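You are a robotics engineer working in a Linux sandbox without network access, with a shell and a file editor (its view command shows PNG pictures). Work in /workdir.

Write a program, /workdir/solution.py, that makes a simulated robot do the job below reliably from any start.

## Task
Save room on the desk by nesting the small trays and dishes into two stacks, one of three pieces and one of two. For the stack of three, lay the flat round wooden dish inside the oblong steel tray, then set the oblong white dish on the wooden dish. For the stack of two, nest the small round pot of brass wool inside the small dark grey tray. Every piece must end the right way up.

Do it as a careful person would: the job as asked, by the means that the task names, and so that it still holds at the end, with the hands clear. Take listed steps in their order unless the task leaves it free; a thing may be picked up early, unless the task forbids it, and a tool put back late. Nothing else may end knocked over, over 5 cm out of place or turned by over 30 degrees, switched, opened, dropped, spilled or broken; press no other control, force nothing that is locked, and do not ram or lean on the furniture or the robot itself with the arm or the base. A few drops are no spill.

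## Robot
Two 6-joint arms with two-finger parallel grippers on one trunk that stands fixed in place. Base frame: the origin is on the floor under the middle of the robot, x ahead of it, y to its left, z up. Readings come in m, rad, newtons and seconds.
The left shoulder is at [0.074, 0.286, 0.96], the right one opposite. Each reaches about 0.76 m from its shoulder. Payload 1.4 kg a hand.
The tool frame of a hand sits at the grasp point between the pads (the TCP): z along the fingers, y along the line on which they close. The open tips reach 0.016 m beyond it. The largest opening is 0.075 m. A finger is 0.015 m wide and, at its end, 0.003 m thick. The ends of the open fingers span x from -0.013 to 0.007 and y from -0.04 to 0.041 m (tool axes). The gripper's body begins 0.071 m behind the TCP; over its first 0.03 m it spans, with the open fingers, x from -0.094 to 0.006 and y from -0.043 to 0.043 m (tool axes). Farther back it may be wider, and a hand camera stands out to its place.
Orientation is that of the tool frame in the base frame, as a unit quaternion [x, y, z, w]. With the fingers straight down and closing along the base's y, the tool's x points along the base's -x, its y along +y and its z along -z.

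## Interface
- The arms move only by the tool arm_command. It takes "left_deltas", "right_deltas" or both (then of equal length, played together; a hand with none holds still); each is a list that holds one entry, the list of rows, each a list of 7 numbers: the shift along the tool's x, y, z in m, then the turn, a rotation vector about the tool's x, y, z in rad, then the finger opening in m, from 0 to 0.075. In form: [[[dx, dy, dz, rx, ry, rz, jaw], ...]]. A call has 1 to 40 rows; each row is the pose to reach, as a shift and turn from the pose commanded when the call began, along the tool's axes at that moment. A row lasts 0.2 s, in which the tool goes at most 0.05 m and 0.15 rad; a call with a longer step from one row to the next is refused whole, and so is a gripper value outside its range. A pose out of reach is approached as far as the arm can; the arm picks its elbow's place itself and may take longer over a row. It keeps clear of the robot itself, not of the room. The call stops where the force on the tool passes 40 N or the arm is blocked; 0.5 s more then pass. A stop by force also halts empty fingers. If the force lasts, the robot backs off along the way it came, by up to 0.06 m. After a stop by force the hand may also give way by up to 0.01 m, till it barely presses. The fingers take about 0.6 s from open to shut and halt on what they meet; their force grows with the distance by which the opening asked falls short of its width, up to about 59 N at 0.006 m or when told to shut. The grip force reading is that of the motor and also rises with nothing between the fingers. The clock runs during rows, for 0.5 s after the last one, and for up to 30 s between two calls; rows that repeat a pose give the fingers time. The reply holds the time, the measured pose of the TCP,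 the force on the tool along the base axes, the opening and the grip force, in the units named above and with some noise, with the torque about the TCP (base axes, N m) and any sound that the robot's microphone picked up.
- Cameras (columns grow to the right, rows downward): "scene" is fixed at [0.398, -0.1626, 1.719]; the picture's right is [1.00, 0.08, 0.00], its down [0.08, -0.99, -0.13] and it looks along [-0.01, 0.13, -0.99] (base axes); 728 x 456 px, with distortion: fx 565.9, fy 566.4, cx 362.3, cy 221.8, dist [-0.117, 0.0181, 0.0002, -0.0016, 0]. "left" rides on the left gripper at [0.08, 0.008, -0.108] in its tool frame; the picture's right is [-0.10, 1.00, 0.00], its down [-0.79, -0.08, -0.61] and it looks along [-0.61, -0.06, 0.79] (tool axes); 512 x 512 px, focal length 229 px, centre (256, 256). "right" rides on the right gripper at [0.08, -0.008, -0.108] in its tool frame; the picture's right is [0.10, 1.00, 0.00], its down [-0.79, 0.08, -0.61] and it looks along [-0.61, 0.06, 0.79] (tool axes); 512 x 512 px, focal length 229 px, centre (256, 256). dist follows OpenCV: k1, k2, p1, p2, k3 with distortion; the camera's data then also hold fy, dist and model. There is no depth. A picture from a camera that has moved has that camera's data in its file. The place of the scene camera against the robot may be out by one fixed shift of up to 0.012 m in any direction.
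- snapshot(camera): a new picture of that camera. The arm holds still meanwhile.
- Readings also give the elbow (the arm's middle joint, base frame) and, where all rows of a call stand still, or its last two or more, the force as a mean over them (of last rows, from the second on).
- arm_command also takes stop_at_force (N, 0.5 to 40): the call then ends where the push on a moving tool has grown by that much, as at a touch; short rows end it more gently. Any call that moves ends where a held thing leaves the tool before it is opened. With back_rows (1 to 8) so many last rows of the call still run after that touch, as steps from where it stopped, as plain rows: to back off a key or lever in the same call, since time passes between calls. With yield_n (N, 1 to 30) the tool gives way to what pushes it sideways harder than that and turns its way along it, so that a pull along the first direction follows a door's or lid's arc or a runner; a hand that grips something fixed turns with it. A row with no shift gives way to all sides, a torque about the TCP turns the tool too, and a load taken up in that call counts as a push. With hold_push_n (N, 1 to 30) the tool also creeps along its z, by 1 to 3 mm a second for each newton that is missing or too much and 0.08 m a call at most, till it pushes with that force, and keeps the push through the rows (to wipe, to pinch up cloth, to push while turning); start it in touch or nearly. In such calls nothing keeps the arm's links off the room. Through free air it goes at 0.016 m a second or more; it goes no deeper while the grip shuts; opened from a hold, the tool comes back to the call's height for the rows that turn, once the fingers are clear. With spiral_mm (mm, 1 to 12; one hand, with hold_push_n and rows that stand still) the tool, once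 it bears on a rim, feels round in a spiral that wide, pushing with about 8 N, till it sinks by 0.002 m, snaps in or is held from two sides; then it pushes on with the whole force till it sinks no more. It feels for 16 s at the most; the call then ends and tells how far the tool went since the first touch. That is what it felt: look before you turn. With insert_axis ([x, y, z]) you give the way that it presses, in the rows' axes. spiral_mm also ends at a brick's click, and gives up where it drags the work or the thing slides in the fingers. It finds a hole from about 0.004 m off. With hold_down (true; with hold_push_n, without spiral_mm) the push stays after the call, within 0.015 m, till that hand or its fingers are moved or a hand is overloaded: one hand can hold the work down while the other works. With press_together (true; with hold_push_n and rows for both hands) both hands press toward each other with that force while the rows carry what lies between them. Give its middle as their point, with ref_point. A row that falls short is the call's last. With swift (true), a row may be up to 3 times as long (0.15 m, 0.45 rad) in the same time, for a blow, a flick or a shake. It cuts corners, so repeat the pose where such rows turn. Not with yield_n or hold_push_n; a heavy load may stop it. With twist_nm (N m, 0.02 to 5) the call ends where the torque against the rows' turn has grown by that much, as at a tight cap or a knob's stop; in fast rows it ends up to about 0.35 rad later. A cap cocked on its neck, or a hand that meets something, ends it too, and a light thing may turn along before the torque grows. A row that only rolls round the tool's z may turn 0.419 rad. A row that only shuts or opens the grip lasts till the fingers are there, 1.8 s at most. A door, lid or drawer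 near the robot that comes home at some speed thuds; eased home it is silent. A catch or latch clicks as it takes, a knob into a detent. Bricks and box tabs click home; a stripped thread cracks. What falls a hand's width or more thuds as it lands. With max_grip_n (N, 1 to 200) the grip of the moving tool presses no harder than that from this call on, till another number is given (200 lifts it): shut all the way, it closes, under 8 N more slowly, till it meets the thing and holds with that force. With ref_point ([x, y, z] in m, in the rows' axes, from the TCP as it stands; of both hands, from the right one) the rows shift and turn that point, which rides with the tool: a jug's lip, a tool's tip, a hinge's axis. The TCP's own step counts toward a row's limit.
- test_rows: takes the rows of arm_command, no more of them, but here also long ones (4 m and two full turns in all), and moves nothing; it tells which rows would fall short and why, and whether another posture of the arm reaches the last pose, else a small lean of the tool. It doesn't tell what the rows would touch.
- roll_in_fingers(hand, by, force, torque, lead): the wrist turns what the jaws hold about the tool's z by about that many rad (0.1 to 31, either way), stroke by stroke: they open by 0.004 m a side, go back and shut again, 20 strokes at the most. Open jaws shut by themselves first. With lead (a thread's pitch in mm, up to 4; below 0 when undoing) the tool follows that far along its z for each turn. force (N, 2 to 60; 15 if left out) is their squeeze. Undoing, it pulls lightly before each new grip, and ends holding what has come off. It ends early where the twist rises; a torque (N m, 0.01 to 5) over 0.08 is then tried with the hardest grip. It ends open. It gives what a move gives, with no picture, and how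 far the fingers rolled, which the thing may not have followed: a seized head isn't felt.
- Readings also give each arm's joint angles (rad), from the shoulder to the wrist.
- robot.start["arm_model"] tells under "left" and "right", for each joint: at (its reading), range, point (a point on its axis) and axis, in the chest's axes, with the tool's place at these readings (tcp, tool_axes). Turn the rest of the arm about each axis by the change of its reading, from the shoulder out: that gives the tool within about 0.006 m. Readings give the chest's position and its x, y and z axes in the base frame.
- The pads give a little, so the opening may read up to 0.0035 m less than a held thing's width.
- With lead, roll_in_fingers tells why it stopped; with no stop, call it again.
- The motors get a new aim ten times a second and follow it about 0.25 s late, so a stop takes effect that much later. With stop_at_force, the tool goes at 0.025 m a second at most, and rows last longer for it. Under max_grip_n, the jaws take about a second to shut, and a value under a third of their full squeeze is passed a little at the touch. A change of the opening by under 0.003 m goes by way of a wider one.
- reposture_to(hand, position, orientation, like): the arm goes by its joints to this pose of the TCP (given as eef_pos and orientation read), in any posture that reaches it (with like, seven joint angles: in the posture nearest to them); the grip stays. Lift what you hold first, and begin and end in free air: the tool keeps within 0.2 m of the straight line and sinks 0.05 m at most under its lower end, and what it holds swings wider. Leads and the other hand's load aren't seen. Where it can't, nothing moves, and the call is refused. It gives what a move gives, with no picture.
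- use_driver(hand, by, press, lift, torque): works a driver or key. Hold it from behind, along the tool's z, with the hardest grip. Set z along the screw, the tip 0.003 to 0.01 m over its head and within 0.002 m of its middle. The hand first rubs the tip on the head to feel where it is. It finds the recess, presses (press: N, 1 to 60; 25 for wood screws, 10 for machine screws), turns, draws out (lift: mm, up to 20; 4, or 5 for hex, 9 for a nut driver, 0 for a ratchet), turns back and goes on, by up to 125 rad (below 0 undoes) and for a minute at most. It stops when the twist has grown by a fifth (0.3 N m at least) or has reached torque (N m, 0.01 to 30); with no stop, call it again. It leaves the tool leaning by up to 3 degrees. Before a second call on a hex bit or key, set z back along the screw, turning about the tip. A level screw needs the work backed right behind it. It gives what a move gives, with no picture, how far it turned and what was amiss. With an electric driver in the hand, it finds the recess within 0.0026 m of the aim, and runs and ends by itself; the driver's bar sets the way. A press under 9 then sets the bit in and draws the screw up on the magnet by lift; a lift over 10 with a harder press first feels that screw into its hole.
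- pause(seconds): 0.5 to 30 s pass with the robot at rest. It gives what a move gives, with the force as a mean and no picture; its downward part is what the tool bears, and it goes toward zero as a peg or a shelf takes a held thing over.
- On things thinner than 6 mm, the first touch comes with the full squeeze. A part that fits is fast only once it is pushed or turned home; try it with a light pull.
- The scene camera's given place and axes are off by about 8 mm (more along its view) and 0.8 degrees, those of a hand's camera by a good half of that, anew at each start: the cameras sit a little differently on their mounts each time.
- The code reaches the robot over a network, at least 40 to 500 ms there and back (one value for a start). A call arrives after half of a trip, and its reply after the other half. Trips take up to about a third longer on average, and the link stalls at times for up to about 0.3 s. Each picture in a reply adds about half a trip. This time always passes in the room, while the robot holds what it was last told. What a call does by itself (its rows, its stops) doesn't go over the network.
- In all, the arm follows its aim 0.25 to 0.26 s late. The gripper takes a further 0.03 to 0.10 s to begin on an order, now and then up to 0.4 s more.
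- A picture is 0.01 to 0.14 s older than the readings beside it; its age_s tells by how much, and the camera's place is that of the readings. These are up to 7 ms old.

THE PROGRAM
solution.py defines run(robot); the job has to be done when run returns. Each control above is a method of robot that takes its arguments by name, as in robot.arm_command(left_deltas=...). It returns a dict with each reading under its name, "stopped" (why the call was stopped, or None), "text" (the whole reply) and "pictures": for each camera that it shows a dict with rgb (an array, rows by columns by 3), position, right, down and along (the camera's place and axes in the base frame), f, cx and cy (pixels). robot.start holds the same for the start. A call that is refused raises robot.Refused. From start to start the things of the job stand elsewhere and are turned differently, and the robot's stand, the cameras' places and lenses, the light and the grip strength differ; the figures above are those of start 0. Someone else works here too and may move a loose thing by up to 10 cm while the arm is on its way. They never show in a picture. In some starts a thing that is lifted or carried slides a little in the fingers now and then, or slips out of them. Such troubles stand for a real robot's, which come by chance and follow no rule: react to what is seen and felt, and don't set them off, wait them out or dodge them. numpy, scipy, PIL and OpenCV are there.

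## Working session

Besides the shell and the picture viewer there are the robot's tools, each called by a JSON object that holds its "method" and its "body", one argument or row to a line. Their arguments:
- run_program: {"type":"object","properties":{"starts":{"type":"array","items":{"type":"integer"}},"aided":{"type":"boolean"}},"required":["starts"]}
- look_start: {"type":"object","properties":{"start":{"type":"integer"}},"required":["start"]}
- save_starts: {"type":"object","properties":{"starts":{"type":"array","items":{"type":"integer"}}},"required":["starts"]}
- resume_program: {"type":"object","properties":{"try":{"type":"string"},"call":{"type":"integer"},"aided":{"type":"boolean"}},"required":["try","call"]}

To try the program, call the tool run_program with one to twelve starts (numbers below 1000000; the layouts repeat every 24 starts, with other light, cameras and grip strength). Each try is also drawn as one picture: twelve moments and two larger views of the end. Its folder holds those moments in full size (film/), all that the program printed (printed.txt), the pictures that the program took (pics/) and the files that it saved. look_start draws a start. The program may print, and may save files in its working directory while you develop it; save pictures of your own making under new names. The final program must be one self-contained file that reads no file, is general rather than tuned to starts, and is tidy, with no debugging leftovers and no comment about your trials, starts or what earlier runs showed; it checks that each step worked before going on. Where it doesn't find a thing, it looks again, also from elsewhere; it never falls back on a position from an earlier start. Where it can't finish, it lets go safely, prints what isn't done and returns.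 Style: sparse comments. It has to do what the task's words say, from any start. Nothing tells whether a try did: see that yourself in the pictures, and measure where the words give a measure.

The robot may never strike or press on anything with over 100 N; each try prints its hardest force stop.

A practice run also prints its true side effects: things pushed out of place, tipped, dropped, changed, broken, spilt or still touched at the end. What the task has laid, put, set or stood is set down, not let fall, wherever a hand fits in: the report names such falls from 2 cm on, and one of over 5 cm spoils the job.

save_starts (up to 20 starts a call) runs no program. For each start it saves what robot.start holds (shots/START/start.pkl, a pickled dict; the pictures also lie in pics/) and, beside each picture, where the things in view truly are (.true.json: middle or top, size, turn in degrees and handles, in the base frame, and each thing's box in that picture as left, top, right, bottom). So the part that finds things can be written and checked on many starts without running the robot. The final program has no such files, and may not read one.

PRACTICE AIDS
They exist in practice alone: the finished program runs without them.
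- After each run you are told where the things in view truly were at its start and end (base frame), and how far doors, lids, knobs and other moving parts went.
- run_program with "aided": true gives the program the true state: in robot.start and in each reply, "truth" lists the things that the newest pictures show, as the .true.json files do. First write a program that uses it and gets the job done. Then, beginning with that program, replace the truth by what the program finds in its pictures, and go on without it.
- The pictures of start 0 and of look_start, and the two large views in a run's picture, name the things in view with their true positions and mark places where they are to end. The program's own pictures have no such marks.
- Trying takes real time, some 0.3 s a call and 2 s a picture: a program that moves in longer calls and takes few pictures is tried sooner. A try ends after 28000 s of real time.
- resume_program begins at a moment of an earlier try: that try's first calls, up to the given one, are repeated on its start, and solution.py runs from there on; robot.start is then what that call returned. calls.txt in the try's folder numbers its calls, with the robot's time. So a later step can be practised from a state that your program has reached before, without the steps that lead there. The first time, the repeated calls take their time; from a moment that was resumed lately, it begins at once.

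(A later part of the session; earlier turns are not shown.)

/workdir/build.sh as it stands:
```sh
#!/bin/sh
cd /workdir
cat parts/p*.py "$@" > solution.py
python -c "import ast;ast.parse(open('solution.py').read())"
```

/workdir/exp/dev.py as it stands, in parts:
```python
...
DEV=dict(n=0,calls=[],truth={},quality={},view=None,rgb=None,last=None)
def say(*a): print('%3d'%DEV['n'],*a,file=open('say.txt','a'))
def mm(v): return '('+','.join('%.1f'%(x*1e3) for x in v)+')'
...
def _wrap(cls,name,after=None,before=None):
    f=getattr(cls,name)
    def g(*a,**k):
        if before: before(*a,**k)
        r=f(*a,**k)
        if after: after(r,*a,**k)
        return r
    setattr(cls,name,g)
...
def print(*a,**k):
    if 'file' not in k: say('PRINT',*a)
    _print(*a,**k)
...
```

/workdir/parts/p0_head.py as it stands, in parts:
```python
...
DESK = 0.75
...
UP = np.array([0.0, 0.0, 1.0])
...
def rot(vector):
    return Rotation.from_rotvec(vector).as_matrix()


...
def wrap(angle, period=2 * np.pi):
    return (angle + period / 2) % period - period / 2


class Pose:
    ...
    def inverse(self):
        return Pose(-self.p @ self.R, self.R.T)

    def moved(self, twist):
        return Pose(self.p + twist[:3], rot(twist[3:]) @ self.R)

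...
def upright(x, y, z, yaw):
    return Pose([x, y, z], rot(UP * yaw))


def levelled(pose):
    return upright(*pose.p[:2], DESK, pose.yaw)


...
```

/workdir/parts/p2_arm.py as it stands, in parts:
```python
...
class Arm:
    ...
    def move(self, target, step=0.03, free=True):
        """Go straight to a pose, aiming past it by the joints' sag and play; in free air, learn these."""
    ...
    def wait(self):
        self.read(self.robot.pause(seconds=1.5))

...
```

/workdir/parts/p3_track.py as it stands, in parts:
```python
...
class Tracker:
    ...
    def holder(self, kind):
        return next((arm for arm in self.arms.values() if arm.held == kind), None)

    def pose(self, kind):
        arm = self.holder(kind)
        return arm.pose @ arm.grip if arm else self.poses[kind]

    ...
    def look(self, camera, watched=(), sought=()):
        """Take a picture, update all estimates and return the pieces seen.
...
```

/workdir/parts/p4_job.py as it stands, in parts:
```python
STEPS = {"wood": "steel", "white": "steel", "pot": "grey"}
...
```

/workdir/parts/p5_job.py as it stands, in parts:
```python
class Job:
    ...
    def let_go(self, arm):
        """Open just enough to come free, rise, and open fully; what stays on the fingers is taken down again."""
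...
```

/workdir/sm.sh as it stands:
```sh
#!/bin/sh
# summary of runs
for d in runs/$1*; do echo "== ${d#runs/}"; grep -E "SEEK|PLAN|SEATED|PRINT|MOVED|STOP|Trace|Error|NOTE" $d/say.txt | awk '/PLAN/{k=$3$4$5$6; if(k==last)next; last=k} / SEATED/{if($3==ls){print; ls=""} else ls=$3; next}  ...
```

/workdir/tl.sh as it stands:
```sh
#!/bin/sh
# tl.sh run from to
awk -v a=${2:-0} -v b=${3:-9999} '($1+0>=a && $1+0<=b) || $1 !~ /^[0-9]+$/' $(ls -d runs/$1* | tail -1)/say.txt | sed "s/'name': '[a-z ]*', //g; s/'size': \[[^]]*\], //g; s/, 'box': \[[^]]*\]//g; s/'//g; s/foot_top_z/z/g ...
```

{"method": "run_program", "body": {
  "starts": [38,39,17],
  "aided": true
}}

```text
start 38: the program ran to its end; ended at 481 s after 246 calls; force stops 0; side effects: none; picture: runs/022_start38/film.png
truly, at the start (base frame, m): small wooden dish middle [0.634, -0.255, 0.753], turned 102.0 degrees; steel rod tray middle [0.499, 0.085, 0.76], turned 127.0 degrees; weighing dish middle [0.332, 0.0, 0.757], turned 127.0 degrees; brass wool tip cleaner middle [0.486, -0.149, 0.76], turned -119.0 degrees; small grey tray middle [0.577, -0.028, 0.757], turned -145.0 degrees; rechargeable battery middle [0.177, 0.318, 0.757], turned -45.0 degrees; rechargeable battery middle [0.212, 0.353, 0.757], turned -45.0 degrees; solder wire reel middle [0.35, 0.357, 0.764], turned -45.0 degrees; small copper square middle [0.484, 0.315, 0.764], turned -37.0 degrees; heatproof tile middle [0.484, 0.315, 0.756], turned -45.0 degrees
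truly, at the end (base frame, m): steel rod tray middle [0.507, 0.084, 0.76], turned 127.0 degrees; weighing dish middle [0.509, 0.081, 0.771], turned 127.0 degrees; brass wool tip cleaner middle [0.576, -0.029, 0.764], turned -102.0 degrees; small grey tray middle [0.577, -0.028, 0.757], turned -145.0 degrees; solder wire reel middle [0.35, 0.357, 0.764], turned -45.0 degrees; soldering iron lead middle [0.329, 0.478, 0.757]; rechargeable battery middle [0.212, 0.353, 0.757], turned -45.0 degrees; soldering iron middle [0.503, 0.522, 0.788], turned -45.0 degrees; rechargeable battery middle [0.177, 0.318, 0.757], turned -45.0 degrees; soldering heat dial middle [0.395, 0.598, 0.79], turned to 0.0 degrees (shut 0.0, open 240.0); small copper square middle [0.484, 0.315, 0.764], turned -37.0 degrees; soldering iron rest middle [0.484, 0.506, 0.772], turned -45.0 degrees; heatproof tile middle [0.484, 0.315, 0.756], turned -45.0 degrees; soldering station middle [0.456, 0.64, 0.797], turned -45.0 degrees; battery charger middle [0.647, 0.463, 0.763], turned -45.0 degrees; soldering station cord middle [0.545, 0.702, 0.768]
truly, parts that move: soldering heat dial turns from 0 (shut) to 240 (open) degrees: 0 at the start, 0 to 0 on the way, 0 at the end; soldering station switch turns from -11 (shut) to 11 (open) degrees: -11 at the start, -11 to -11 on the way, -11 at the end
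Setback: let go for practice.
Setback: the fingers do not get round the wooden dish.
Setback: let go for practice.
Setback: let go for practice.
Setback: the right arm was stopped (stopped in row 7 (right hand): the held thing left the tool; the commanded pose is now the measured one).
Both stacks are done.

start 39: the program ran to its end; ended at 578 s after 288 calls; force stops 0; side effects: none; picture: runs/022_start39/film.png
truly, at the start (base frame, m): small wooden dish middle [0.577, -0.198, 0.753], turned -104.0 degrees; steel rod tray middle [0.521, 0.045, 0.76], turned 164.0 degrees; weighing dish middle [0.369, 0.163, 0.757], turned -118.0 degrees; brass wool tip cleaner middle [0.411, -0.053, 0.76], turned 173.0 degrees; small grey tray middle [0.651, -0.085, 0.757], turned -45.0 degrees; rechargeable battery middle [0.177, 0.247, 0.757], turned -45.0 degrees; rechargeable battery middle [0.212, 0.283, 0.757], turned -45.0 degrees; rechargeable battery middle [0.248, 0.318, 0.757], turned -45.0 degrees; solder wire reel middle [0.385, 0.322, 0.764], turned -45.0 degrees; small copper square middle [0.52, 0.279, 0.764], turned -37.0 degrees; heatproof tile middle [0.52, 0.279, 0.756], turned -45.0 degrees; soldering iron lead middle [0.364, 0.443, 0.757]
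truly, at the end (base frame, m): steel rod tray middle [0.524, 0.042, 0.76], turned 164.0 degrees; weighing dish middle [0.528, 0.039, 0.771], turned 163.0 degrees; brass wool tip cleaner middle [0.654, -0.085, 0.764], turned 131.0 degrees; small grey tray middle [0.652, -0.086, 0.757], turned -45.0 degrees; soldering iron lead middle [0.364, 0.443, 0.757]; rechargeable battery middle [0.248, 0.318, 0.757], turned -45.0 degrees; solder wire reel middle [0.385, 0.322, 0.764], turned -45.0 degrees; rechargeable battery middle [0.212, 0.283, 0.757], turned -45.0 degrees; soldering station switch middle [0.471, 0.535, 0.786], turned to -11.0 degrees (shut -11.0, open 11.0); soldering iron middle [0.539, 0.487, 0.788], turned -45.0 degrees; rechargeable battery middle [0.177, 0.247, 0.757], turned -45.0 degrees; soldering iron rest middle [0.52, 0.47, 0.772], turned -45.0 degrees; soldering station middle [0.491, 0.605, 0.797], turned -45.0 degrees; small copper square middle [0.52, 0.279, 0.764], turned -37.0 degrees; heatproof tile middle [0.52, 0.279, 0.756], turned -45.0 degrees; copper pyramid frame middle [0.125, 0.706, 0.809], turned -45.0 degrees
truly, parts that move: soldering station switch turns from -11 (shut) to 11 (open) degrees: -11 at the start, -11 to -11 on the way, -11 at the end; soldering heat dial turns from 0 (shut) to 240 (open) degrees: 0 at the start, 0 to 0 on the way, 0 at the end
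Setback: let go for practice.
Setback: the fingers do not get round the wooden dish.
Setback: let go for practice.
Setback: let go for practice.
Setback: let go for practice.
Both stacks are done.

start 17: the program ran to its end; ended at 384 s after 199 calls; force stops 0; side effects: none; picture: runs/022_start17/film.png
truly, at the start (base frame, m): small wooden dish middle [0.518, -0.252, 0.753], turned 4.0 degrees; steel rod tray middle [0.482, 0.11, 0.76], turned -146.0 degrees; weighing dish middle [0.264, 0.021, 0.757], turned -113.0 degrees; brass wool tip cleaner middle [0.459, -0.166, 0.76], turned -63.0 degrees; small grey tray middle [0.538, -0.093, 0.757], turned 40.0 degrees; small copper square middle [0.449, 0.279, 0.764], turned -37.0 degrees; heatproof tile middle [0.449, 0.279, 0.756], turned -45.0 degrees; solder wire reel middle [0.315, 0.322, 0.764], turned -45.0 degrees; rechargeable battery middle [0.177, 0.318, 0.757], turned -45.0 degrees; mobile phone middle [0.633, 0.088, 0.754], turned -52.0 degrees; soldering iron lead middle [0.294, 0.443, 0.757]; photos disc middle [0.704, -0.018, 0.756], turned -25.0 degrees; soldering iron middle [0.468, 0.487, 0.788], turned -45.0 degrees; photos disc holder middle [0.704, -0.018, 0.754], turned -38.0 degrees
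truly, at the end (base frame, m): steel rod tray middle [0.486, 0.111, 0.76], turned -147.0 degrees; weighing dish middle [0.488, 0.113, 0.771], turned 33.0 degrees; brass wool tip cleaner middle [0.537, -0.092, 0.764], turned -149.0 degrees; small grey tray middle [0.539, -0.093, 0.757], turned 40.0 degrees; soldering iron lead middle [0.294, 0.443, 0.757]; soldering heat dial middle [0.359, 0.563, 0.79], turned to 0.0 degrees (shut 0.0, open 240.0); solder wire reel middle [0.315, 0.322, 0.764], turned -45.0 degrees; soldering station switch middle [0.4, 0.535, 0.786], turned to -11.0 degrees (shut -11.0, open 11.0); soldering iron middle [0.468, 0.487, 0.788], turned -45.0 degrees; soldering iron rest middle [0.449, 0.47, 0.772], turned -45.0 degrees; rechargeable battery middle [0.177, 0.318, 0.757], turned -45.0 degrees; soldering station middle [0.421, 0.605, 0.797], turned -45.0 degrees; small copper square middle [0.449, 0.279, 0.764], turned -37.0 degrees; heatproof tile middle [0.449, 0.279, 0.756], turned -45.0 degrees; rechargeable battery middle [0.141, 0.283, 0.757], turned -45.0 degrees; soldering station plug middle [0.511, 0.709, 0.842], turned -45.0 degrees
truly, parts that move: soldering heat dial turns from 0 (shut) to 240 (open) degrees: 0 at the start, 0 to 0 on the way, 0 at the end; soldering station switch turns from -11 (shut) to 11 (open) degrees: -11 at the start, -11 to -11 on the way, -11 at the end
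Setback: let go for practice.
Setback: let go for practice.
Setback: let go for practice.
Setback: let go for practice.
Both stacks are done.
```

```bash
cd /workdir; N=70 ./sm.sh 022
```

```text
== 022_start17
 4 wood right t34 c2.30; 19 INJECT drop wood r 65; 22 Setback: let go for practice.; 27 MOVED wood (-68,302,-15) 62 T 0; 27 SEEK s wood q0.75 z20.2 l0 e(2.7,-0,0.7) T0; 29 wood left t0 c0.20; 33 UNS wood (-54.9,-35.3,23.4) true (55.1,35.2,19.5) t0; 47 INJECT drop wood r 74; 50 Setback: let go for practice.; 55 MOVED wood (27,58,-26) 28 T 0; 55 SEEK s wood q0.78 z2.4 l1 e(2.1,-1.1,-1.1) T0; 57 wood left t8 c0.49; 63 SEEK l wood q0.82 z4.0 l3 e(1.5,-1.2,0.5) T0; 73 MOVED steel (5,3,0) -1 T 0; 87 S wood (3,2.7,6.1) true (-2.5,-2,3.5) t0; 90 white left t0 c0.35;103 INJECT drop white r 63;106 Setback: let go for practice.;111 MOVED white (140,73,-17) 103 T 14;111 SEEK s white q0.98 z15.6 l14 e(0.1,-1.4,-1.7) T14;112 white left t8 c0.50;142 S white (3.7,-0.1,15) true (-2.8,-0.6,14) t6;144 pot right t15 c0.99;158 INJECT drop pot r 34;161 Setback: let go for practice.;166 MOVED pot (77,59,-23) -25 T 12;166 SEEK s pot q1.00 z3.3 l0 e(3.3,-0.5,-5.7) T12;167 pot right t22 c1.64;171 UNS pot (-18.1,-7.6,8.7) true (-16.3,-7.4,9) t12;173 pot right t28 c1.90;197 S pot (-0.5,2,4.4) true (-0.9,2.1,4) t0;199 Both stacks are done.;
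== 022_start38
 4 wood right t34 c1.59; 18 INJECT drop wood r 26; 21 Setback: let go for practice.; 26 MOVED wood (-118,319,-26) 42 T 0; 26 SEEK s wood q0.93 z4.2 l1 e(0,7.6,0.7) T0; 28 wood left t22 c2.35; 32 UNS wood (-29.3,1,4.7) true (-28.6,0.3,3.5) t0; 34 wood left t15 c2.34; 50 MOVED steel (2,-2,0) 0 T 0; 54 MOVED wood (3,-2,0) -1 T 0; 54 MOVED steel (3,-1,0) -1 T 0; 59 Setback: the fingers do not get round the wooden dish.; 74 wood left t22 c2.45; 75 wood to spot (456,-40) left t22 c2.36; 75 wood from spot left t22 c0.97; 79 UNS wood (-27.3,-0.4,4.2) true (-26.6,0.8,3.5) t0; 81 wood left t22 c2.36; 89 MOVED wood (2,-2,0) 0 T 0; 89 MOVED steel (2,-3,0) 0 T 0; 93 INJECT drop wood r 13; 96 Setback: let go for practice.;101 MOVED wood (-9,9,-30) 3 T 0;101 SEEK s wood q0.77 z3.8 l1 e(-2.6,6,0.3) T0;103 wood left t8 c1.05;107 UNS wood (-14.8,3.4,5.7) true (-14.9,3.4,3.5) t0;109 wood left t15 c1.14;121 MOVED steel (0,5,0) 1 T 0;135 S wood (1.2,0.7,5.7) true (1.4,0.2,3.5) t0;138 white left t0 c0.07;151 INJECT drop white r 58;154 Setback: let go for practice.;159 MOVED white (121,32,-24) 0 T 18;159 SEEK s white q0.98 z8.1 l15 e(-1.3,6.5,-2.1) T18;161 white left t8 c0.37;195 S white (-4.4,-0.2,15) true (-3.6,0.2,14) t6;197 pot right t34 c1.92;209 STOPPED stopped in row 7 (right hand): the held thing left the tool; the commanded pose is now the measured one;209 Setback: the right arm was stopped (stopped in row 7 (right hand): the held thing left the tool; the commanded pose ;215 MOVED pot (-6,-1,0) 1 T 0;215 SEEK s pot q1.00 z-0.3 l2 e(-1.7,5.3,-0.3) T0;216 pot left t38 c2.03;242 MOVED pot (0,0,-3) 0 T 0;244 S pot (-1.2,0.1,4) true (1.4,0.2,4) t0;246 Both stacks are done.;
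== 022_start39
 4 wood right t34 c1.65; 6 wood right t28 c1.34; 10 MOVED wood (72,-5,0) -1 T 0; 13 wood right t34 c1.66; 26 INJECT drop wood r 50; 29 Setback: let go for practice.; 34 MOVED wood (-103,217,-17) 46 T 22; 34 SEEK s wood q0.87 z14.0 l23 e(6.6,3.8,1.2) T22; 36 wood left t22 c2.65; 37 wood to spot (384,30) left t22 c2.51; 37 wood from spot left t22 c1.00; 41 UNS wood (-29.5,23.2,15.3) true (-30.4,22.5,12.5) t22; 43 wood left t22 c2.83; 59 MOVED wood (2,3,0) -1 T 20; 68 MOVED steel (2,-2,0) 0 T 0; 68 Setback: the fingers do not get round the wooden dish.; 75 wood left t28 c2.99; 76 wood to spot (382,28) left t28 c2.74; 76 wood from spot right t28 c1.32; 80 UNS wood (-29.5,17.8,14.3) true (-29.7,16.5,12.5) t20; 82 wood left t28 c2.81; 96 INJECT drop wood r 34; 99 Setback: let go for practice.;104 MOVED wood (-24,1,-27) -57 T 22;104 SEEK s wood q0.82 z14.1 l22 e(5.2,2.9,1.3) T22;106 wood left t22 c2.91;107 wood to spot (384,30) left t22 c2.76;107 wood from spot right t28 c1.32;111 UNS wood (-5.4,22.8,15.7) true (-5.1,21.4,12.5) t22;113 wood left t22 c2.78;142 S wood (-1.4,0.7,5.4) true (-1,-0.3,3.5) t0;145 white left t15 c0.76;159 INJECT drop white r 82;162 Setback: let go for practice.;167 MOVED white (98,-89,-14) -49 T 16;167 SEEK s white q1.00 z18.6 l16 e(5.9,4.4,-0.6) T16;168 white left t22 c1.16;172 UNS white (64.1,-15.4,19.5) true (68,-15.9,19) t16;174 white left t15 c0.96;202 S white (-5.3,2,15.5) true (-4.7,1.8,14) t6;204 pot right t38 c2.23;206 pot right t42 c2.26;220 INJECT drop pot r 44;223 Setback: let go for practice.;228 MOVED pot (196,2,-24) -10 T 22;228 SEEK s pot q1.00 z9.1 l18 e(5.3,2.6,-0.4) T22;229 pot right t38 c3.54;230 pot to spot (392,0) left t28 c1.78;230 pot from spot right t38 c2.31;232 pot to spot (392,0) left t22 c2.00;259 MOVED pot (-5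,3,-48) 0 T 0;259 pot right t38 c2.39;286 S pot (-0.4,-1.3,4.8) true (0.7,2.1,4) t0;288 Both stacks are done.;
```

```bash
cd /workdir; ls start0/pics; grep -o '"goal[^}]*}' start0/pics/*.json shots/0/pics/*.json | head; python -c "
import cv2
im=cv2.imread('start0/pics/000_scene.png'); print(im.shape)
cv2.imwrite('viz/a.png',cv2.resize(im[60:330,250:728],None,fx=2.5,fy=2.5,interpolation=cv2.INTER_CUBIC))"; W=150 ./tl.sh 022_start17 124 143
```

```text
000_left.json
000_left.png
000_right.json
000_right.png
000_scene.json
000_scene.png
(456, 728, 3)
124 look l white q0.69 z45.6 l14.8 e(1.4,-3.3,-1.6)0.3 T14 grip(1.4,-34.5,25.1)|grey
125   move l to (403.5,125.2,80.2) err (0.1,-0.3,0.1) (-0.0,0.0,-0.0) e1.80 F [-0.5, -0.5, -1.8] open 1.9 
126   move l to (501.5,88.9,65.3) err (-0.3,1.3,0.6) (0.1,0.0,-0.0) e1.02 F [-7.5, 2.6, -0.4] open 1.9 
127 look l wood q0.80 z4.0 l0.1 e(0.9,0.9,0.5) T0|white q0.66 z42.2 l5.9 e(2.2,-0.4,-0.9)0.4 T5 grip(1.1,-34.4,25.1)|steel q0.67 z0.1 l0.1 e(0.3,-0.9,
128   move l to (468.0,138.6,63.3) err (-1.0,0.7,-1.9) (0.0,-0.1,0.0) e1.45 F [5.2, -2.2, -0.9] open 1.9 
129 look l white q0.70 z36.4 l6.1 e(1.6,-1.9,-1.6)0.4 T5 grip(1.2,-34.4,24.9)|steel q0.79 z0.1 l0.1 e(0.3,-0.9,0.1)0.5 T0
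130   move l to (468.0,138.6,58.0) err (-0.8,0.2,-0.8) (0.2,0.0,-0.1) e1.46 F [-2.2, 0.6, 0.6] open 1.9 
131 look l white q0.61 z33.1 l6.0 e(1.5,-1.7,-2.0)0.4 T5 grip(1.2,-34.4,24.8)|steel q0.80 z0.1 l0.1 e(0.3,-0.9,0.1)0.5 T0
132   move l to (468.0,138.6,44.7) err (-0.8,0.7,0.5) (0.1,0.0,0.0) e1.48 F [-1.5, 0.7, 1.9] open 1.9 contact
133 look l white q0.72 z20.9 l6.2 e(1.4,-1.6,-1.2)0.6 T5 grip(1.4,-34.3,24.8)|steel q0.79 z0.1 l0.1 e(0.3,-0.9,0.1)0.5 T0
134   move l to (468.2,138.7,38.7) err (0.1,-0.3,-0.8) (0.2,-0.1,-0.1) e1.48 F [-0.2, 0.0, 1.6] open 1.9 contact
135 look l white q0.70 z13.7 l6.2 e(1.3,-2.0,-1.3)0.3 T5 grip(1.4,-34.3,24.7)|steel q0.72 z0.1 l0.1 e(0.3,-0.9,0.1)0.5 T0
135 SEATED white (5.1,-0.6,13.7) (-6.2,-0.2) yaw -0.2 true (-4.1,-0.9,15.0) tilt 5
136   jaw l 6.9 -> 7.7 0.1 F [0.1, -0.7, 1.2] z 38.1
137   move l to (468.4,138.7,68.2) err (1.2,0.2,0.9) (0.0,-0.0,0.0) e1.43 F [-0.2, -1.2, -1.9] open 7.7 
138   jaw l 75.0 -> 75.0 0.1 F [-1.5, 1.7, -0.7] z 72.0
139   move l to (465.5,134.4,126.3) err (0.7,0.8,1.6) (-0.1,-0.0,0.2) e1.34 F [-2.3, 1.1, -2.9] open 75.0 
140 look l white q0.91 z15.2 l5.9 e(1.0,-1.2,1.1)-0.4 T6|steel MISSING
141   move l to (438.7,176.8,127.1) err (0.9,-0.4,-1.1) (-0.0,-0.2,-0.0) e1.59 F [5.0, -2.3, 0.9] open 75.0 
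142 look l white q0.85 z15.0 l5.9 e(1.1,-1.2,1.0)-0.4 T6|steel MISSING
142 SEATED white (3.7,-0.1,15.0) (-5.9,0.6) yaw -0.8 true (-2.8,-0.6,14.0) tilt 6
143   move l to (300.0,420.0,250.0) err (1.0,-0.3,1.2) (0.1,-0.6,0.1) e1.58 F [-1.5, -2.5, -1.7] open 75.0 
```

View /workdir/viz/a.png

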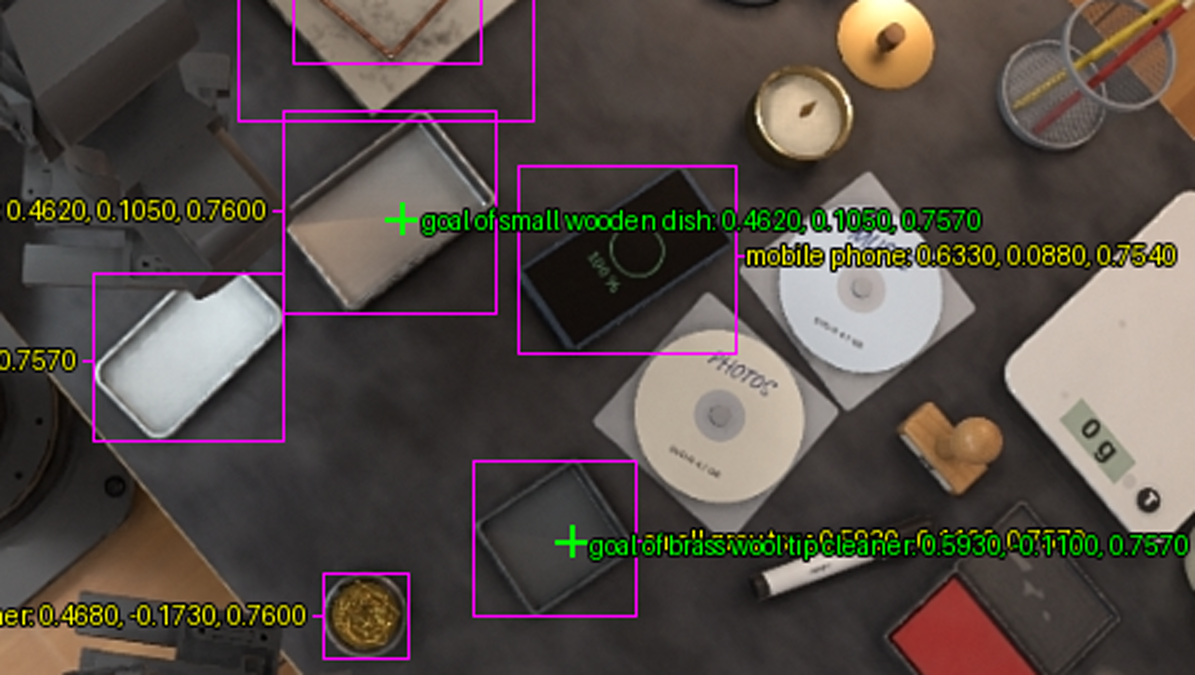

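```bash
cd /workdir; cat > exp/flat.py <<'E'

_place=Job.place
def place(job,arm,turn):
    _place(job,arm,turn)
    if arm.held!='white': return
    def report(tag):
        job.tracker.look(arm.side,['white','steel']); T=DEV['truth']; a,b=T['white'],T['steel']
        rel=upright(*b['centre'][:2],DESK,np.radians(b['yaw'])).inverse().place(np.array(a['centre'])-UP*0.007)
        say('PRINT FLAT',tag,mm(rel),'tilt',a['tilt'],'yaw %.0f'%wrap(a['yaw']-b['yaw'],180),'tray',b['centre'],b['tilt'],'F',DEV['last'][arm.side+'_force'])
    end=np.sign(arm.grip.R[0,0])
    def at(x,z,pitch):
        mid=levelled(job.tracker.pose('steel'))@upright(0,0,0,turn)
        return mid@Pose([x*end,0,z],rot([0,pitch*end,0]))@arm.grip.inverse()
    report('seat')
    for x,z,p in ((-0.002,0.0143,0.105),(0.001,0.0143,0.105),(0.002,0.0143,0.105),(0.002,0.012,0.07),(0.002,0.010,0.035),(0.001,0.007,0),(0.001,0.003,0),(0,-0.002,0),(-0.002,-0.002,0),(0.002,-0.002,0),(0,-0.006,-0.03)):
        arm.move(at(x,z,p),step=0.003,free=False); report((x,z,p))
    job.let_go(arm); report('free'); arm.wait(); report('later')
    raise KeyError
Job.place=place
E
./build.sh exp/dev.py exp/flat.py
```

```text
(no output)
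```

{"method": "run_program", "body": {
  "starts": [26],
  "aided": true
}}

```text
start 26: the program ran to its end; ended at 151 s after 95 calls; force stops 0; side effects: none; picture: runs/023_start26/film.png
truly, at the start (base frame, m): small wooden dish middle [0.578, -0.295, 0.753], turned -143.0 degrees; steel rod tray middle [0.45, 0.078, 0.76], turned 41.0 degrees; weighing dish middle [0.308, -0.039, 0.757], turned -26.0 degrees; brass wool tip cleaner middle [0.481, -0.181, 0.76], turned -168.0 degrees; small grey tray middle [0.566, -0.088, 0.757], turned -147.0 degrees; solder wire reel middle [0.315, 0.322, 0.764], turned -45.0 degrees; small copper square middle [0.449, 0.279, 0.764], turned -37.0 degrees; rechargeable battery middle [0.177, 0.318, 0.757], turned -45.0 degrees; heatproof tile middle [0.449, 0.279, 0.756], turned -45.0 degrees; mobile phone middle [0.633, 0.088, 0.754], turned -52.0 degrees
truly, at the end (base frame, m): steel rod tray middle [0.45, 0.076, 0.76], turned 41.0 degrees; weighing dish middle [0.454, 0.074, 0.771], turned 41.0 degrees; brass wool tip cleaner middle [0.481, -0.181, 0.76], turned -168.0 degrees; small grey tray middle [0.566, -0.088, 0.757], turned -147.0 degrees; small copper square middle [0.449, 0.279, 0.764], turned -37.0 degrees; heatproof tile middle [0.449, 0.279, 0.756], turned -45.0 degrees; mobile phone middle [0.633, 0.088, 0.754], turned -52.0 degrees; solder wire reel middle [0.315, 0.322, 0.764], turned -45.0 degrees; photos disc middle [0.704, -0.018, 0.756], turned -25.0 degrees; photos disc holder middle [0.704, -0.018, 0.754], turned -38.0 degrees; tin candle middle [0.75, 0.198, 0.765], turned -45.0 degrees; rechargeable battery middle [0.177, 0.318, 0.757], turned -45.0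 degrees; soldering iron middle [0.468, 0.487, 0.788], turned -45.0 degrees; phone charging pad middle [0.714, 0.332, 0.754], turned -45.0 degrees; battery charger middle [0.612, 0.428, 0.763], turned -45.0 degrees; soldering iron rest middle [0.449, 0.47, 0.772], turned -45.0 degrees
truly, parts that move: soldering heat dial turns from 0 (shut) to 240 (open) degrees: 0 at the start, 0 to 0 on the way, 0 at the end; soldering station switch turns from -11 (shut) to 11 (open) degrees: -11 at the start, -11 to -11 on the way, -11 at the end; left contact spring slides from 0 (shut) to 4 (open) mm: -0 at the start, -0 to -0 on the way, -0 at the end
bot))
         ~~~~^^^^^^^^^^^^^^^^^
  File "solution.py", line 1269, in run
    job.nest(kind)
    ~~~~~~~~^^^^^^
  File "solution.py", line 1239, in nest
    self.place(arm, self.carry(arm))
    ~~~~~~~~~~^^^^^^^^^^^^^^^^^^^^^^
  File "solution.py", line 1390, in place
    raise KeyError
KeyError
```

```bash
cd /workdir; grep -E "FLAT|SEATED|STOP" runs/023*/say.txt | cut -c1-170
```

```text
 33 SEATED wood (-1.1,0.0,3.8) (-0.2,0.4)  true (-3.4,-2.4,4.5) tilt 1
 40 SEATED wood (-1.9,-1.1,3.9) (-2.7,-0.5)  true (-3.4,-2.4,3.5) tilt 0
 65 SEATED white (6.0,0.3,15.0) (-5.7,0.0) yaw -0.1 true (5.6,0.4,15.0) tilt 6
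 66 PRINT FLAT seat (5.6,0.4,15.0) tilt 6 yaw 0 tray [0.45, 0.078, 0.76] 0 F [0.3, -0.7, 1.9]
 68 PRINT FLAT (-0.002, 0.0143, 0.105) (2.2,-0.6,14.0) tilt 6 yaw 0 tray [0.45, 0.078, 0.76] 0 F [4.6, -1.8, -0.5]
 70 PRINT FLAT (0.001, 0.0143, 0.105) (0.1,-1.4,14.0) tilt 6 yaw 0 tray [0.45, 0.078, 0.76] 0 F [3.8, -1.7, 0.8]
 72 PRINT FLAT (0.002, 0.0143, 0.105) (0.8,-0.7,14.0) tilt 6 yaw 0 tray [0.449, 0.077, 0.76] 0 F [5.2, -0.7, -0.6]
 74 PRINT FLAT (0.002, 0.012, 0.07) (0.1,-1.4,15.0) tilt 5 yaw 0 tray [0.449, 0.077, 0.76] 0 F [-3.9, 2.1, 1.7]
 76 PRINT FLAT (0.002, 0.01, 0.035) (0.1,-1.4,17.0) tilt 3 yaw 0 tray [0.449, 0.077, 0.76] 0 F [-0.9, -0.4, 5.1]
 78 PRINT FLAT (0.001, 0.007, 0) (0.9,-2.1,19.0) tilt 1 yaw 0 tray [0.449, 0.077, 0.76] 0 F [-6.0, 1.9, 5.5]
 80 PRINT FLAT (0.001, 0.003, 0) (0.9,-2.1,18.0) tilt 2 yaw 0 tray [0.449, 0.077, 0.76] 0 F [-1.8, 0.2, 8.2]
 82 PRINT FLAT (0, -0.002, 0) (1.6,-2.7,14.0) tilt 6 yaw 0 tray [0.449, 0.077, 0.76] 0 F [-5.4, 1.6, 8.1]
 84 PRINT FLAT (-0.002, -0.002, 0) (2.4,-3.4,16.0) tilt 4 yaw 0 tray [0.449, 0.077, 0.76] 0 F [-2.3, 0.4, 8.2]
 86 PRINT FLAT (0.002, -0.002, 0) (3.1,-4.0,18.0) tilt 3 yaw 0 tray [0.45, 0.076, 0.76] 0 F [-5.1, 1.1, 8.0]
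 88 PRINT FLAT (0, -0.006, -0.03) (3.9,-4.7,20.0) tilt 2 yaw 1 tray [0.45, 0.076, 0.76] 0 F [-5.2, 1.4, 9.1]
 93 PRINT FLAT free (1.7,-4.1,14.0) tilt 6 yaw 0 tray [0.45, 0.076, 0.76] 0 F [-2.0, -0.5, -2.0]
 95 PRINT FLAT later (1.7,-4.1,14.0) tilt 6 yaw 0 tray [0.45, 0.076, 0.76] 0 F [-2.0, -0.5, -2.0]
```

```bash
cd /workdir; grep -h MOVED runs/01[5-9]*/say.txt runs/02*/say.txt | grep -E "\([^)]*,-?0\.0\)|,1\.0\)" | awk '{gsub(/[()]/,"",$4); split($4,v,","); if (v[1]*v[1]+v[2]*v[2]>400) print $1,$3,$4}' | tr '\n' ';'
cat > exp/shove.py <<'E'

# ---- practice only: offset what the program believes, as if someone had moved a thing ----
LEFT={'steel':2,'grey':1,'white':1,'pot':1}
def _shove(job,k):
    if LEFT.get(k,0)>0:
        LEFT[k]-=1; tr=job.tracker; rng=DEV.setdefault('rng',np.random.default_rng(int(abs(tr.pose(k).p[0])*1e7)))
        for _ in range(50):
            a=rng.uniform(0,2*np.pi); r=rng.uniform(0.04,0.1); tw=np.r_[r*np.cos(a),r*np.sin(a),0,0,0,rng.normal()*0.15]; p=tr.pose(k).moved(tw)
            if 0.28<p.p[0]<0.62 and all(o==k or (k,o)==('steel','wood') or np.linalg.norm((p.p-tr.pose(o).p)[:2])>0.085 for o in tr.poses if not tr.holder(o)): break
        else: return
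        if k=='steel' and 'wood' in job.done and 'wood' in tr.poses: tr.poses['wood']=p@tr.pose(k).inverse()@tr.poses['wood']
        tr.poses[k]=p; say('PRINT INJECT shove',k,mm(tw[:2]))
_wrap(Job,'carry',before=lambda job,arm: _shove(job,STEPS[arm.held]))
_wrap(Job,'approach',before=lambda job,kind,plan: _shove(job,kind))
E
./build.sh exp/dev.py exp/shove.py
```

```text
76 pot 28.0,87.0,0.0;103 pot 18.0,-49.0,1.0;10 wood 54.0,-41.0,1.0;10 wood 42.0,-47.0,1.0;10 wood -74.0,-34.0,0.0;13 wood 92.0,-31.0,1.0;10 wood 52.0,56.0,0.0;10 wood 53.0,-38.0,1.0;13 wood 22.0,-16.0,0.0;10 wood 72.0,-5.0,0.0;10 wood 34.0,77.0,0.0;
```

{"method": "run_program", "body": {
  "starts": [19,20,21,23],
  "aided": true
}}

```text
start 19: the program ran to its end; ended at 233 s after 143 calls; force stops 0; side effects: none; picture: runs/024_start19/film.png
truly, at the start (base frame, m): small wooden dish middle [0.624, -0.2, 0.753], turned -138.0 degrees; steel rod tray middle [0.535, 0.01, 0.76], turned -52.0 degrees; weighing dish middle [0.351, 0.109, 0.757], turned 162.0 degrees; brass wool tip cleaner middle [0.476, -0.09, 0.76], turned -171.0 degrees; small grey tray middle [0.64, -0.083, 0.757], turned 137.0 degrees; rechargeable battery middle [0.177, 0.247, 0.757], turned -45.0 degrees; rechargeable battery middle [0.212, 0.283, 0.757], turned -45.0 degrees; rechargeable battery middle [0.248, 0.318, 0.757], turned -45.0 degrees; solder wire reel middle [0.385, 0.322, 0.764], turned -45.0 degrees; small copper square middle [0.52, 0.279, 0.764], turned -37.0 degrees; heatproof tile middle [0.52, 0.279, 0.756], turned -45.0 degrees
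truly, at the end (base frame, m): steel rod tray middle [0.535, 0.01, 0.76], turned -52.0 degrees; weighing dish middle [0.539, 0.005, 0.771], turned 128.0 degrees; brass wool tip cleaner middle [0.642, -0.082, 0.764], turned -178.0 degrees; small grey tray middle [0.64, -0.083, 0.757], turned 137.0 degrees; soldering iron lead middle [0.364, 0.443, 0.757]; solder wire reel middle [0.385, 0.322, 0.764], turned -45.0 degrees; rechargeable battery middle [0.248, 0.318, 0.757], turned -45.0 degrees; rechargeable battery middle [0.212, 0.283, 0.757], turned -45.0 degrees; soldering heat dial middle [0.43, 0.563, 0.79], turned to 0.0 degrees (shut 0.0, open 240.0); soldering station switch middle [0.471, 0.535, 0.786], turned to -11.0 degrees (shut -11.0, open 11.0); soldering iron middle [0.539, 0.487, 0.788], turned -45.0 degrees; rechargeable battery middle [0.177, 0.247, 0.757], turned -45.0 degrees; soldering iron rest middle [0.52, 0.47, 0.772], turned -45.0 degrees; soldering station middle [0.491, 0.605, 0.797], turned -45.0 degrees; small copper square middle [0.52, 0.279, 0.764], turned -37.0 degrees; heatproof tile middle [0.52, 0.279, 0.756], turned -45.0 degrees
truly, parts that move: soldering heat dial turns from 0 (shut) to 240 (open) degrees: 0 at the start, 0 to 0 on the way, 0 at the end; soldering station switch turns from -11 (shut) to 11 (open) degrees: -11 at the start, -11 to -11 on the way, -11 at the end
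Setback: the grey tray is not in sight.
Both stacks are done.

start 20: the program ran to its end; ended at 228 s after 118 calls; force stops 0; side effects: none; picture: runs/024_start20/film.png
truly, at the start (base frame, m): small wooden dish middle [0.586, -0.209, 0.753], turned -51.0 degrees; steel rod tray middle [0.491, 0.097, 0.76], turned -48.0 degrees; weighing dish middle [0.347, 0.03, 0.757], turned 39.0 degrees; brass wool tip cleaner middle [0.506, -0.129, 0.76], turned -167.0 degrees; small grey tray middle [0.593, -0.004, 0.757], turned 137.0 degrees; rechargeable battery middle [0.177, 0.247, 0.757], turned -45.0 degrees; rechargeable battery middle [0.212, 0.283, 0.757], turned -45.0 degrees; rechargeable battery middle [0.248, 0.318, 0.757], turned -45.0 degrees; solder wire reel middle [0.385, 0.322, 0.764], turned -45.0 degrees; small copper square middle [0.52, 0.279, 0.764], turned -37.0 degrees; heatproof tile middle [0.52, 0.279, 0.756], turned -45.0 degrees; soldering iron lead middle [0.364, 0.443, 0.757]; soldering iron middle [0.539, 0.487, 0.788], turned -45.0 degrees
truly, at the end (base frame, m): small wooden dish middle [0.488, 0.091, 0.757], turned -19.0 degrees; steel rod tray middle [0.491, 0.097, 0.76], turned -48.0 degrees; weighing dish middle [0.493, 0.095, 0.771], turned -47.0 degrees; brass wool tip cleaner middle [0.596, -0.003, 0.764], turned -158.0 degrees; small grey tray middle [0.593, -0.004, 0.757], turned 137.0 degrees; soldering iron lead middle [0.364, 0.443, 0.757]; rechargeable battery middle [0.248, 0.318, 0.757], turned -45.0 degrees; solder wire reel middle [0.385, 0.322, 0.764], turned -45.0 degrees; soldering heat dial middle [0.43, 0.563, 0.79], turned to 0.0 degrees (shut 0.0, open 240.0); rechargeable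 battery middle [0.212, 0.283, 0.757], turned -45.0 degrees; soldering station switch middle [0.471, 0.535, 0.786], turned to -11.0 degrees (shut -11.0, open 11.0); soldering iron middle [0.539, 0.487, 0.788], turned -45.0 degrees; rechargeable battery middle [0.177, 0.247, 0.757], turned -45.0 degrees; soldering iron rest middle [0.52, 0.47, 0.772], turned -45.0 degrees; soldering station middle [0.491, 0.605, 0.797], turned -45.0 degrees; small copper square middle [0.52, 0.279, 0.764], turned -37.0 degrees
truly, parts that move: soldering heat dial turns from 0 (shut) to 240 (open) degrees: 0 at the start, 0 to 0 on the way, 0 at the end; soldering station switch turns from -11 (shut) to 11 (open) degrees: -11 at the start, -11 to -11 on the way, -11 at the end
Both stacks are done.

start 21: the program ran to its end; ended at 315 s after 170 calls; force stops 0; side effects: none; picture: runs/024_start21/film.png
truly, at the start (base frame, m): small wooden dish middle [0.572, -0.172, 0.753], turned 42.0 degrees; steel rod tray middle [0.485, 0.059, 0.76], turned 136.0 degrees; weighing dish middle [0.301, 0.097, 0.757], turned -36.0 degrees; brass wool tip cleaner middle [0.487, -0.081, 0.76], turned 122.0 degrees; small grey tray middle [0.587, -0.04, 0.757], turned 159.0 degrees; solder wire reel middle [0.35, 0.357, 0.764], turned -45.0 degrees; rechargeable battery middle [0.177, 0.318, 0.757], turned -45.0 degrees; rechargeable battery middle [0.212, 0.353, 0.757], turned -45.0 degrees; small copper square middle [0.484, 0.315, 0.764], turned -37.0 degrees; heatproof tile middle [0.484, 0.315, 0.756], turned -45.0 degrees; soldering iron lead middle [0.329, 0.478, 0.757]; mobile phone middle [0.668, 0.124, 0.754], turned -52.0 degrees
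truly, at the end (base frame, m): steel rod tray middle [0.488, 0.063, 0.76], turned 136.0 degrees; weighing dish middle [0.489, 0.057, 0.771], turned -43.0 degrees; brass wool tip cleaner middle [0.583, -0.041, 0.764], turned 121.0 degrees; small grey tray middle [0.587, -0.04, 0.757], turned 159.0 degrees; soldering iron lead middle [0.329, 0.478, 0.757]; solder wire reel middle [0.35, 0.357, 0.764], turned -45.0 degrees; rechargeable battery middle [0.212, 0.353, 0.757], turned -45.0 degrees; soldering iron middle [0.503, 0.522, 0.788], turned -45.0 degrees; rechargeable battery middle [0.177, 0.318, 0.757], turned -45.0 degrees; soldering iron rest middle [0.484, 0.506, 0.772], turned -45.0 degrees; small copper square middle [0.484, 0.315, 0.764], turned -37.0 degrees; heatproof tile middle [0.484, 0.315, 0.756], turned -45.0 degrees; soldering station middle [0.456, 0.64, 0.797], turned -45.0 degrees; battery charger middle [0.647, 0.463, 0.763], turned -45.0 degrees; soldering station plug middle [0.547, 0.745, 0.842], turned -45.0 degrees; soldering station cord middle [0.545, 0.702, 0.768]
truly, parts that move: soldering heat dial turns from 0 (shut) to 240 (open) degrees: 0 at the start, 0 to 0 on the way, 0 at the end; soldering station switch turns from -11 (shut) to 11 (open) degrees: -11 at the start, -11 to -11 on the way, -11 at the end
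Setback: the steel tray is not in sight.
Setback: the grey tray is not in sight.
Both stacks are done.

start 23: the program ran to its end; ended at 747 s after 507 calls; force stops 0; side effects: none; picture: runs/024_start23/film.png
truly, at the start (base frame, m): small wooden dish middle [0.661, -0.24, 0.753], turned 37.0 degrees; steel rod tray middle [0.53, 0.091, 0.76], turned 54.0 degrees; weighing dish middle [0.346, 0.104, 0.757], turned 130.0 degrees; brass wool tip cleaner middle [0.521, -0.194, 0.76], turned 149.0 degrees; small grey tray middle [0.597, -0.063, 0.757], turned -36.0 degrees; rechargeable battery middle [0.177, 0.247, 0.757], turned -45.0 degrees; rechargeable battery middle [0.212, 0.283, 0.757], turned -45.0 degrees; rechargeable battery middle [0.247, 0.318, 0.757], turned -45.0 degrees; solder wire reel middle [0.385, 0.322, 0.764], turned -45.0 degrees; small copper square middle [0.52, 0.28, 0.764], turned -37.0 degrees; heatproof tile middle [0.52, 0.28, 0.756], turned -45.0 degrees
truly, at the end (base frame, m): steel rod tray middle [0.53, 0.091, 0.76], turned 54.0 degrees; weighing dish middle [0.533, 0.095, 0.771], turned -126.0 degrees; brass wool tip cleaner middle [0.596, -0.063, 0.764], turned 160.0 degrees; small grey tray middle [0.597, -0.063, 0.757], turned -36.0 degrees; soldering iron lead middle [0.364, 0.443, 0.757]; rechargeable battery middle [0.247, 0.318, 0.757], turned -45.0 degrees; solder wire reel middle [0.385, 0.322, 0.764], turned -45.0 degrees; soldering heat dial middle [0.43, 0.563, 0.79], turned to 0.0 degrees (shut 0.0, open 240.0); rechargeable battery middle [0.212, 0.283, 0.757], turned -45.0 degrees; soldering station switch middle [0.471, 0.535, 0.786], turned to -11.0 degrees (shut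 -11.0, open 11.0); soldering iron middle [0.538, 0.487, 0.788], turned -45.0 degrees; rechargeable battery middle [0.177, 0.247, 0.757], turned -45.0 degrees; soldering iron rest middle [0.52, 0.47, 0.772], turned -45.0 degrees; soldering station middle [0.491, 0.605, 0.797], turned -45.0 degrees; small copper square middle [0.52, 0.28, 0.764], turned -37.0 degrees; heatproof tile middle [0.52, 0.28, 0.756], turned -45.0 degrees
truly, parts that move: soldering heat dial turns from 0 (shut) to 240 (open) degrees: 0 at the start, 0 to 0 on the way, 0 at the end; soldering station switch turns from -11 (shut) to 11 (open) degrees: -11 at the start, -11 to -11 on the way, -11 at the end
Setback: the grey tray is not in sight.
Setback: the brass wool pot does not stay in place.
Setback: the brass wool pot does not stay in place.
Setback: the brass wool pot does not stay in place.
Setback: the brass wool pot does not stay in place.
Setback: the brass wool pot does not stay in place.
Both stacks are done.
```

```bash
cd /workdir; N=70 ./sm.sh 024
```

```text
== 024_start19
 4 wood right t28 c1.21; 16 INJECT shove steel (-48.6,8.7); 31 MOVED wood (0,0,-5) 0 T 0; 33 S wood (-0.9,0.6,4.9) true (1,-2,3.5) t0; 36 white left t15 c0.76; 38 INJECT shove white (85.3,27.3); 51 INJECT shove steel (2.9,85.2); 56 SEEK l wood q0.57 z18.1 l5 e(2.1,23.8,14.6) T0; 74 S white (-6.2,-0,15.1) true (6.4,0.1,14) t6; 76 pot right t42 c2.28; 78 INJECT shove pot (-42.8,-67.4); 91 INJECT shove grey (-35.2,-57);100 Setback: the grey tray is not in sight.;114 MOVED pot (7,2,-31) -1 T 0;114 pot right t46 c2.65;115 pot to spot (400,0) right t8 c0.41;115 pot from spot right t46 c2.57;117 pot right t46 c2.59;141 S pot (-0.7,-1.5,4.9) true (-0.8,-2.1,4) t0;143 Both stacks are done.;
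== 024_start20
 4 wood right t28 c1.28; 6 wood right t34 c1.61; 16 INJECT shove steel (-96.7,13); 31 MOVED wood (0,0,-3) 0 T 0; 33 S wood (-1.7,3.9,4) true (2.5,-6.2,3.5) t0; 36 white left t0 c0.17; 38 INJECT shove white (-12.4,48.6); 51 INJECT shove steel (-0.7,40.9); 55 SEEK l wood none T0; 57 SEEK l wood q0.90 z4.7 l4 e(2.2,4.1,1.2) T0; 74 S white (-3.8,-0.4,14.9) true (2.8,0.1,14) t6; 76 pot right t38 c1.99; 78 INJECT shove pot (-53.6,48.4); 91 INJECT shove grey (-87.4,-37.2);116 S pot (-1.6,-2.2,3.9) true (-1.5,-2.8,4) t0;118 Both stacks are done.;
== 024_start21
 4 wood right t22 c1.08; 10 MOVED wood (-40,42,0) 5 T 0; 23 INJECT shove steel (-40,48.5); 40 S wood (-0.8,0.4,2.3) true (1.5,4.2,3.5) t0; 43 white left t8 c0.30; 45 INJECT shove white (47.5,-79.8); 58 INJECT shove steel (26.3,43.6); 63 SEEK l wood none T0; 65 SEEK l wood none T0; 66 Setback: the steel tray is not in sight.; 75 MOVED white (0,0,-34) 0 T 0; 76 SEEK s wood q0.78 z3.7 l0 e(-0.7,0.2,0.2) T0; 76 white left t15 c0.60;105 MOVED wood (3,3,-2) 1 T 0;105 MOVED steel (3,4,0) 0 T 0;107 S white (-3.9,3.7,15.1) true (-4.9,3.6,14) t6;109 pot right t28 c1.35;111 INJECT shove pot (-35.7,56.1);127 INJECT shove grey (-58.7,-68);135 Setback: the grey tray is not in sight.;144 MOVED pot (-1,1,-31) 0 T 0;168 S pot (2.9,2.2,3.7) true (3.4,2.4,4) t0;170 Both stacks are done.;
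== 024_start23
 4 wood right t38 c2.61; 5 wood to spot (400,-6) right t34 c1.83; 5 wood from spot left t15 c0.53; 7 wood to spot (400,-6) right t34 c1.74; 29 MOVED wood (5,2,-29) 0 T 0; 30 wood left t15 c0.64; 42 INJECT shove steel (-9.3,-44.6); 60 S wood (0.3,3.7,5.7) true (0.7,4.2,3.5) t0; 63 white left t0 c0.18; 65 INJECT shove white (1.6,-61.8); 78 INJECT shove steel (-9.1,-61.1); 82 SEEK l wood none T0; 84 SEEK l wood none T0; 87 SEEK l wood q0.88 z3.6 l1 e(5.1,7.2,0.1) T0;102 S white (5.5,-0.9,15.2) true (5,-0.1,14) t6;104 pot right t34 c1.64;106 INJECT shove pot (-15.6,50.4);139 INJECT shove grey (-38.1,-21.3);146 Setback: the grey tray is not in sight.;157 MOVED pot (12,3,-30) 0 T 0;157 pot right t38 c1.95;207 Setback: the brass wool pot does not stay in place.;262 Setback: the brass wool pot does not stay in place.;319 Setback: the brass wool pot does not stay in place.;376 Setback: the brass wool pot does not stay in place.;431 Setback: the brass wool pot does not stay in place.;505 S pot (0.7,-1.2,2.9) true (-0.8,-0.6,4) t0;507 Both stacks are done.;
```

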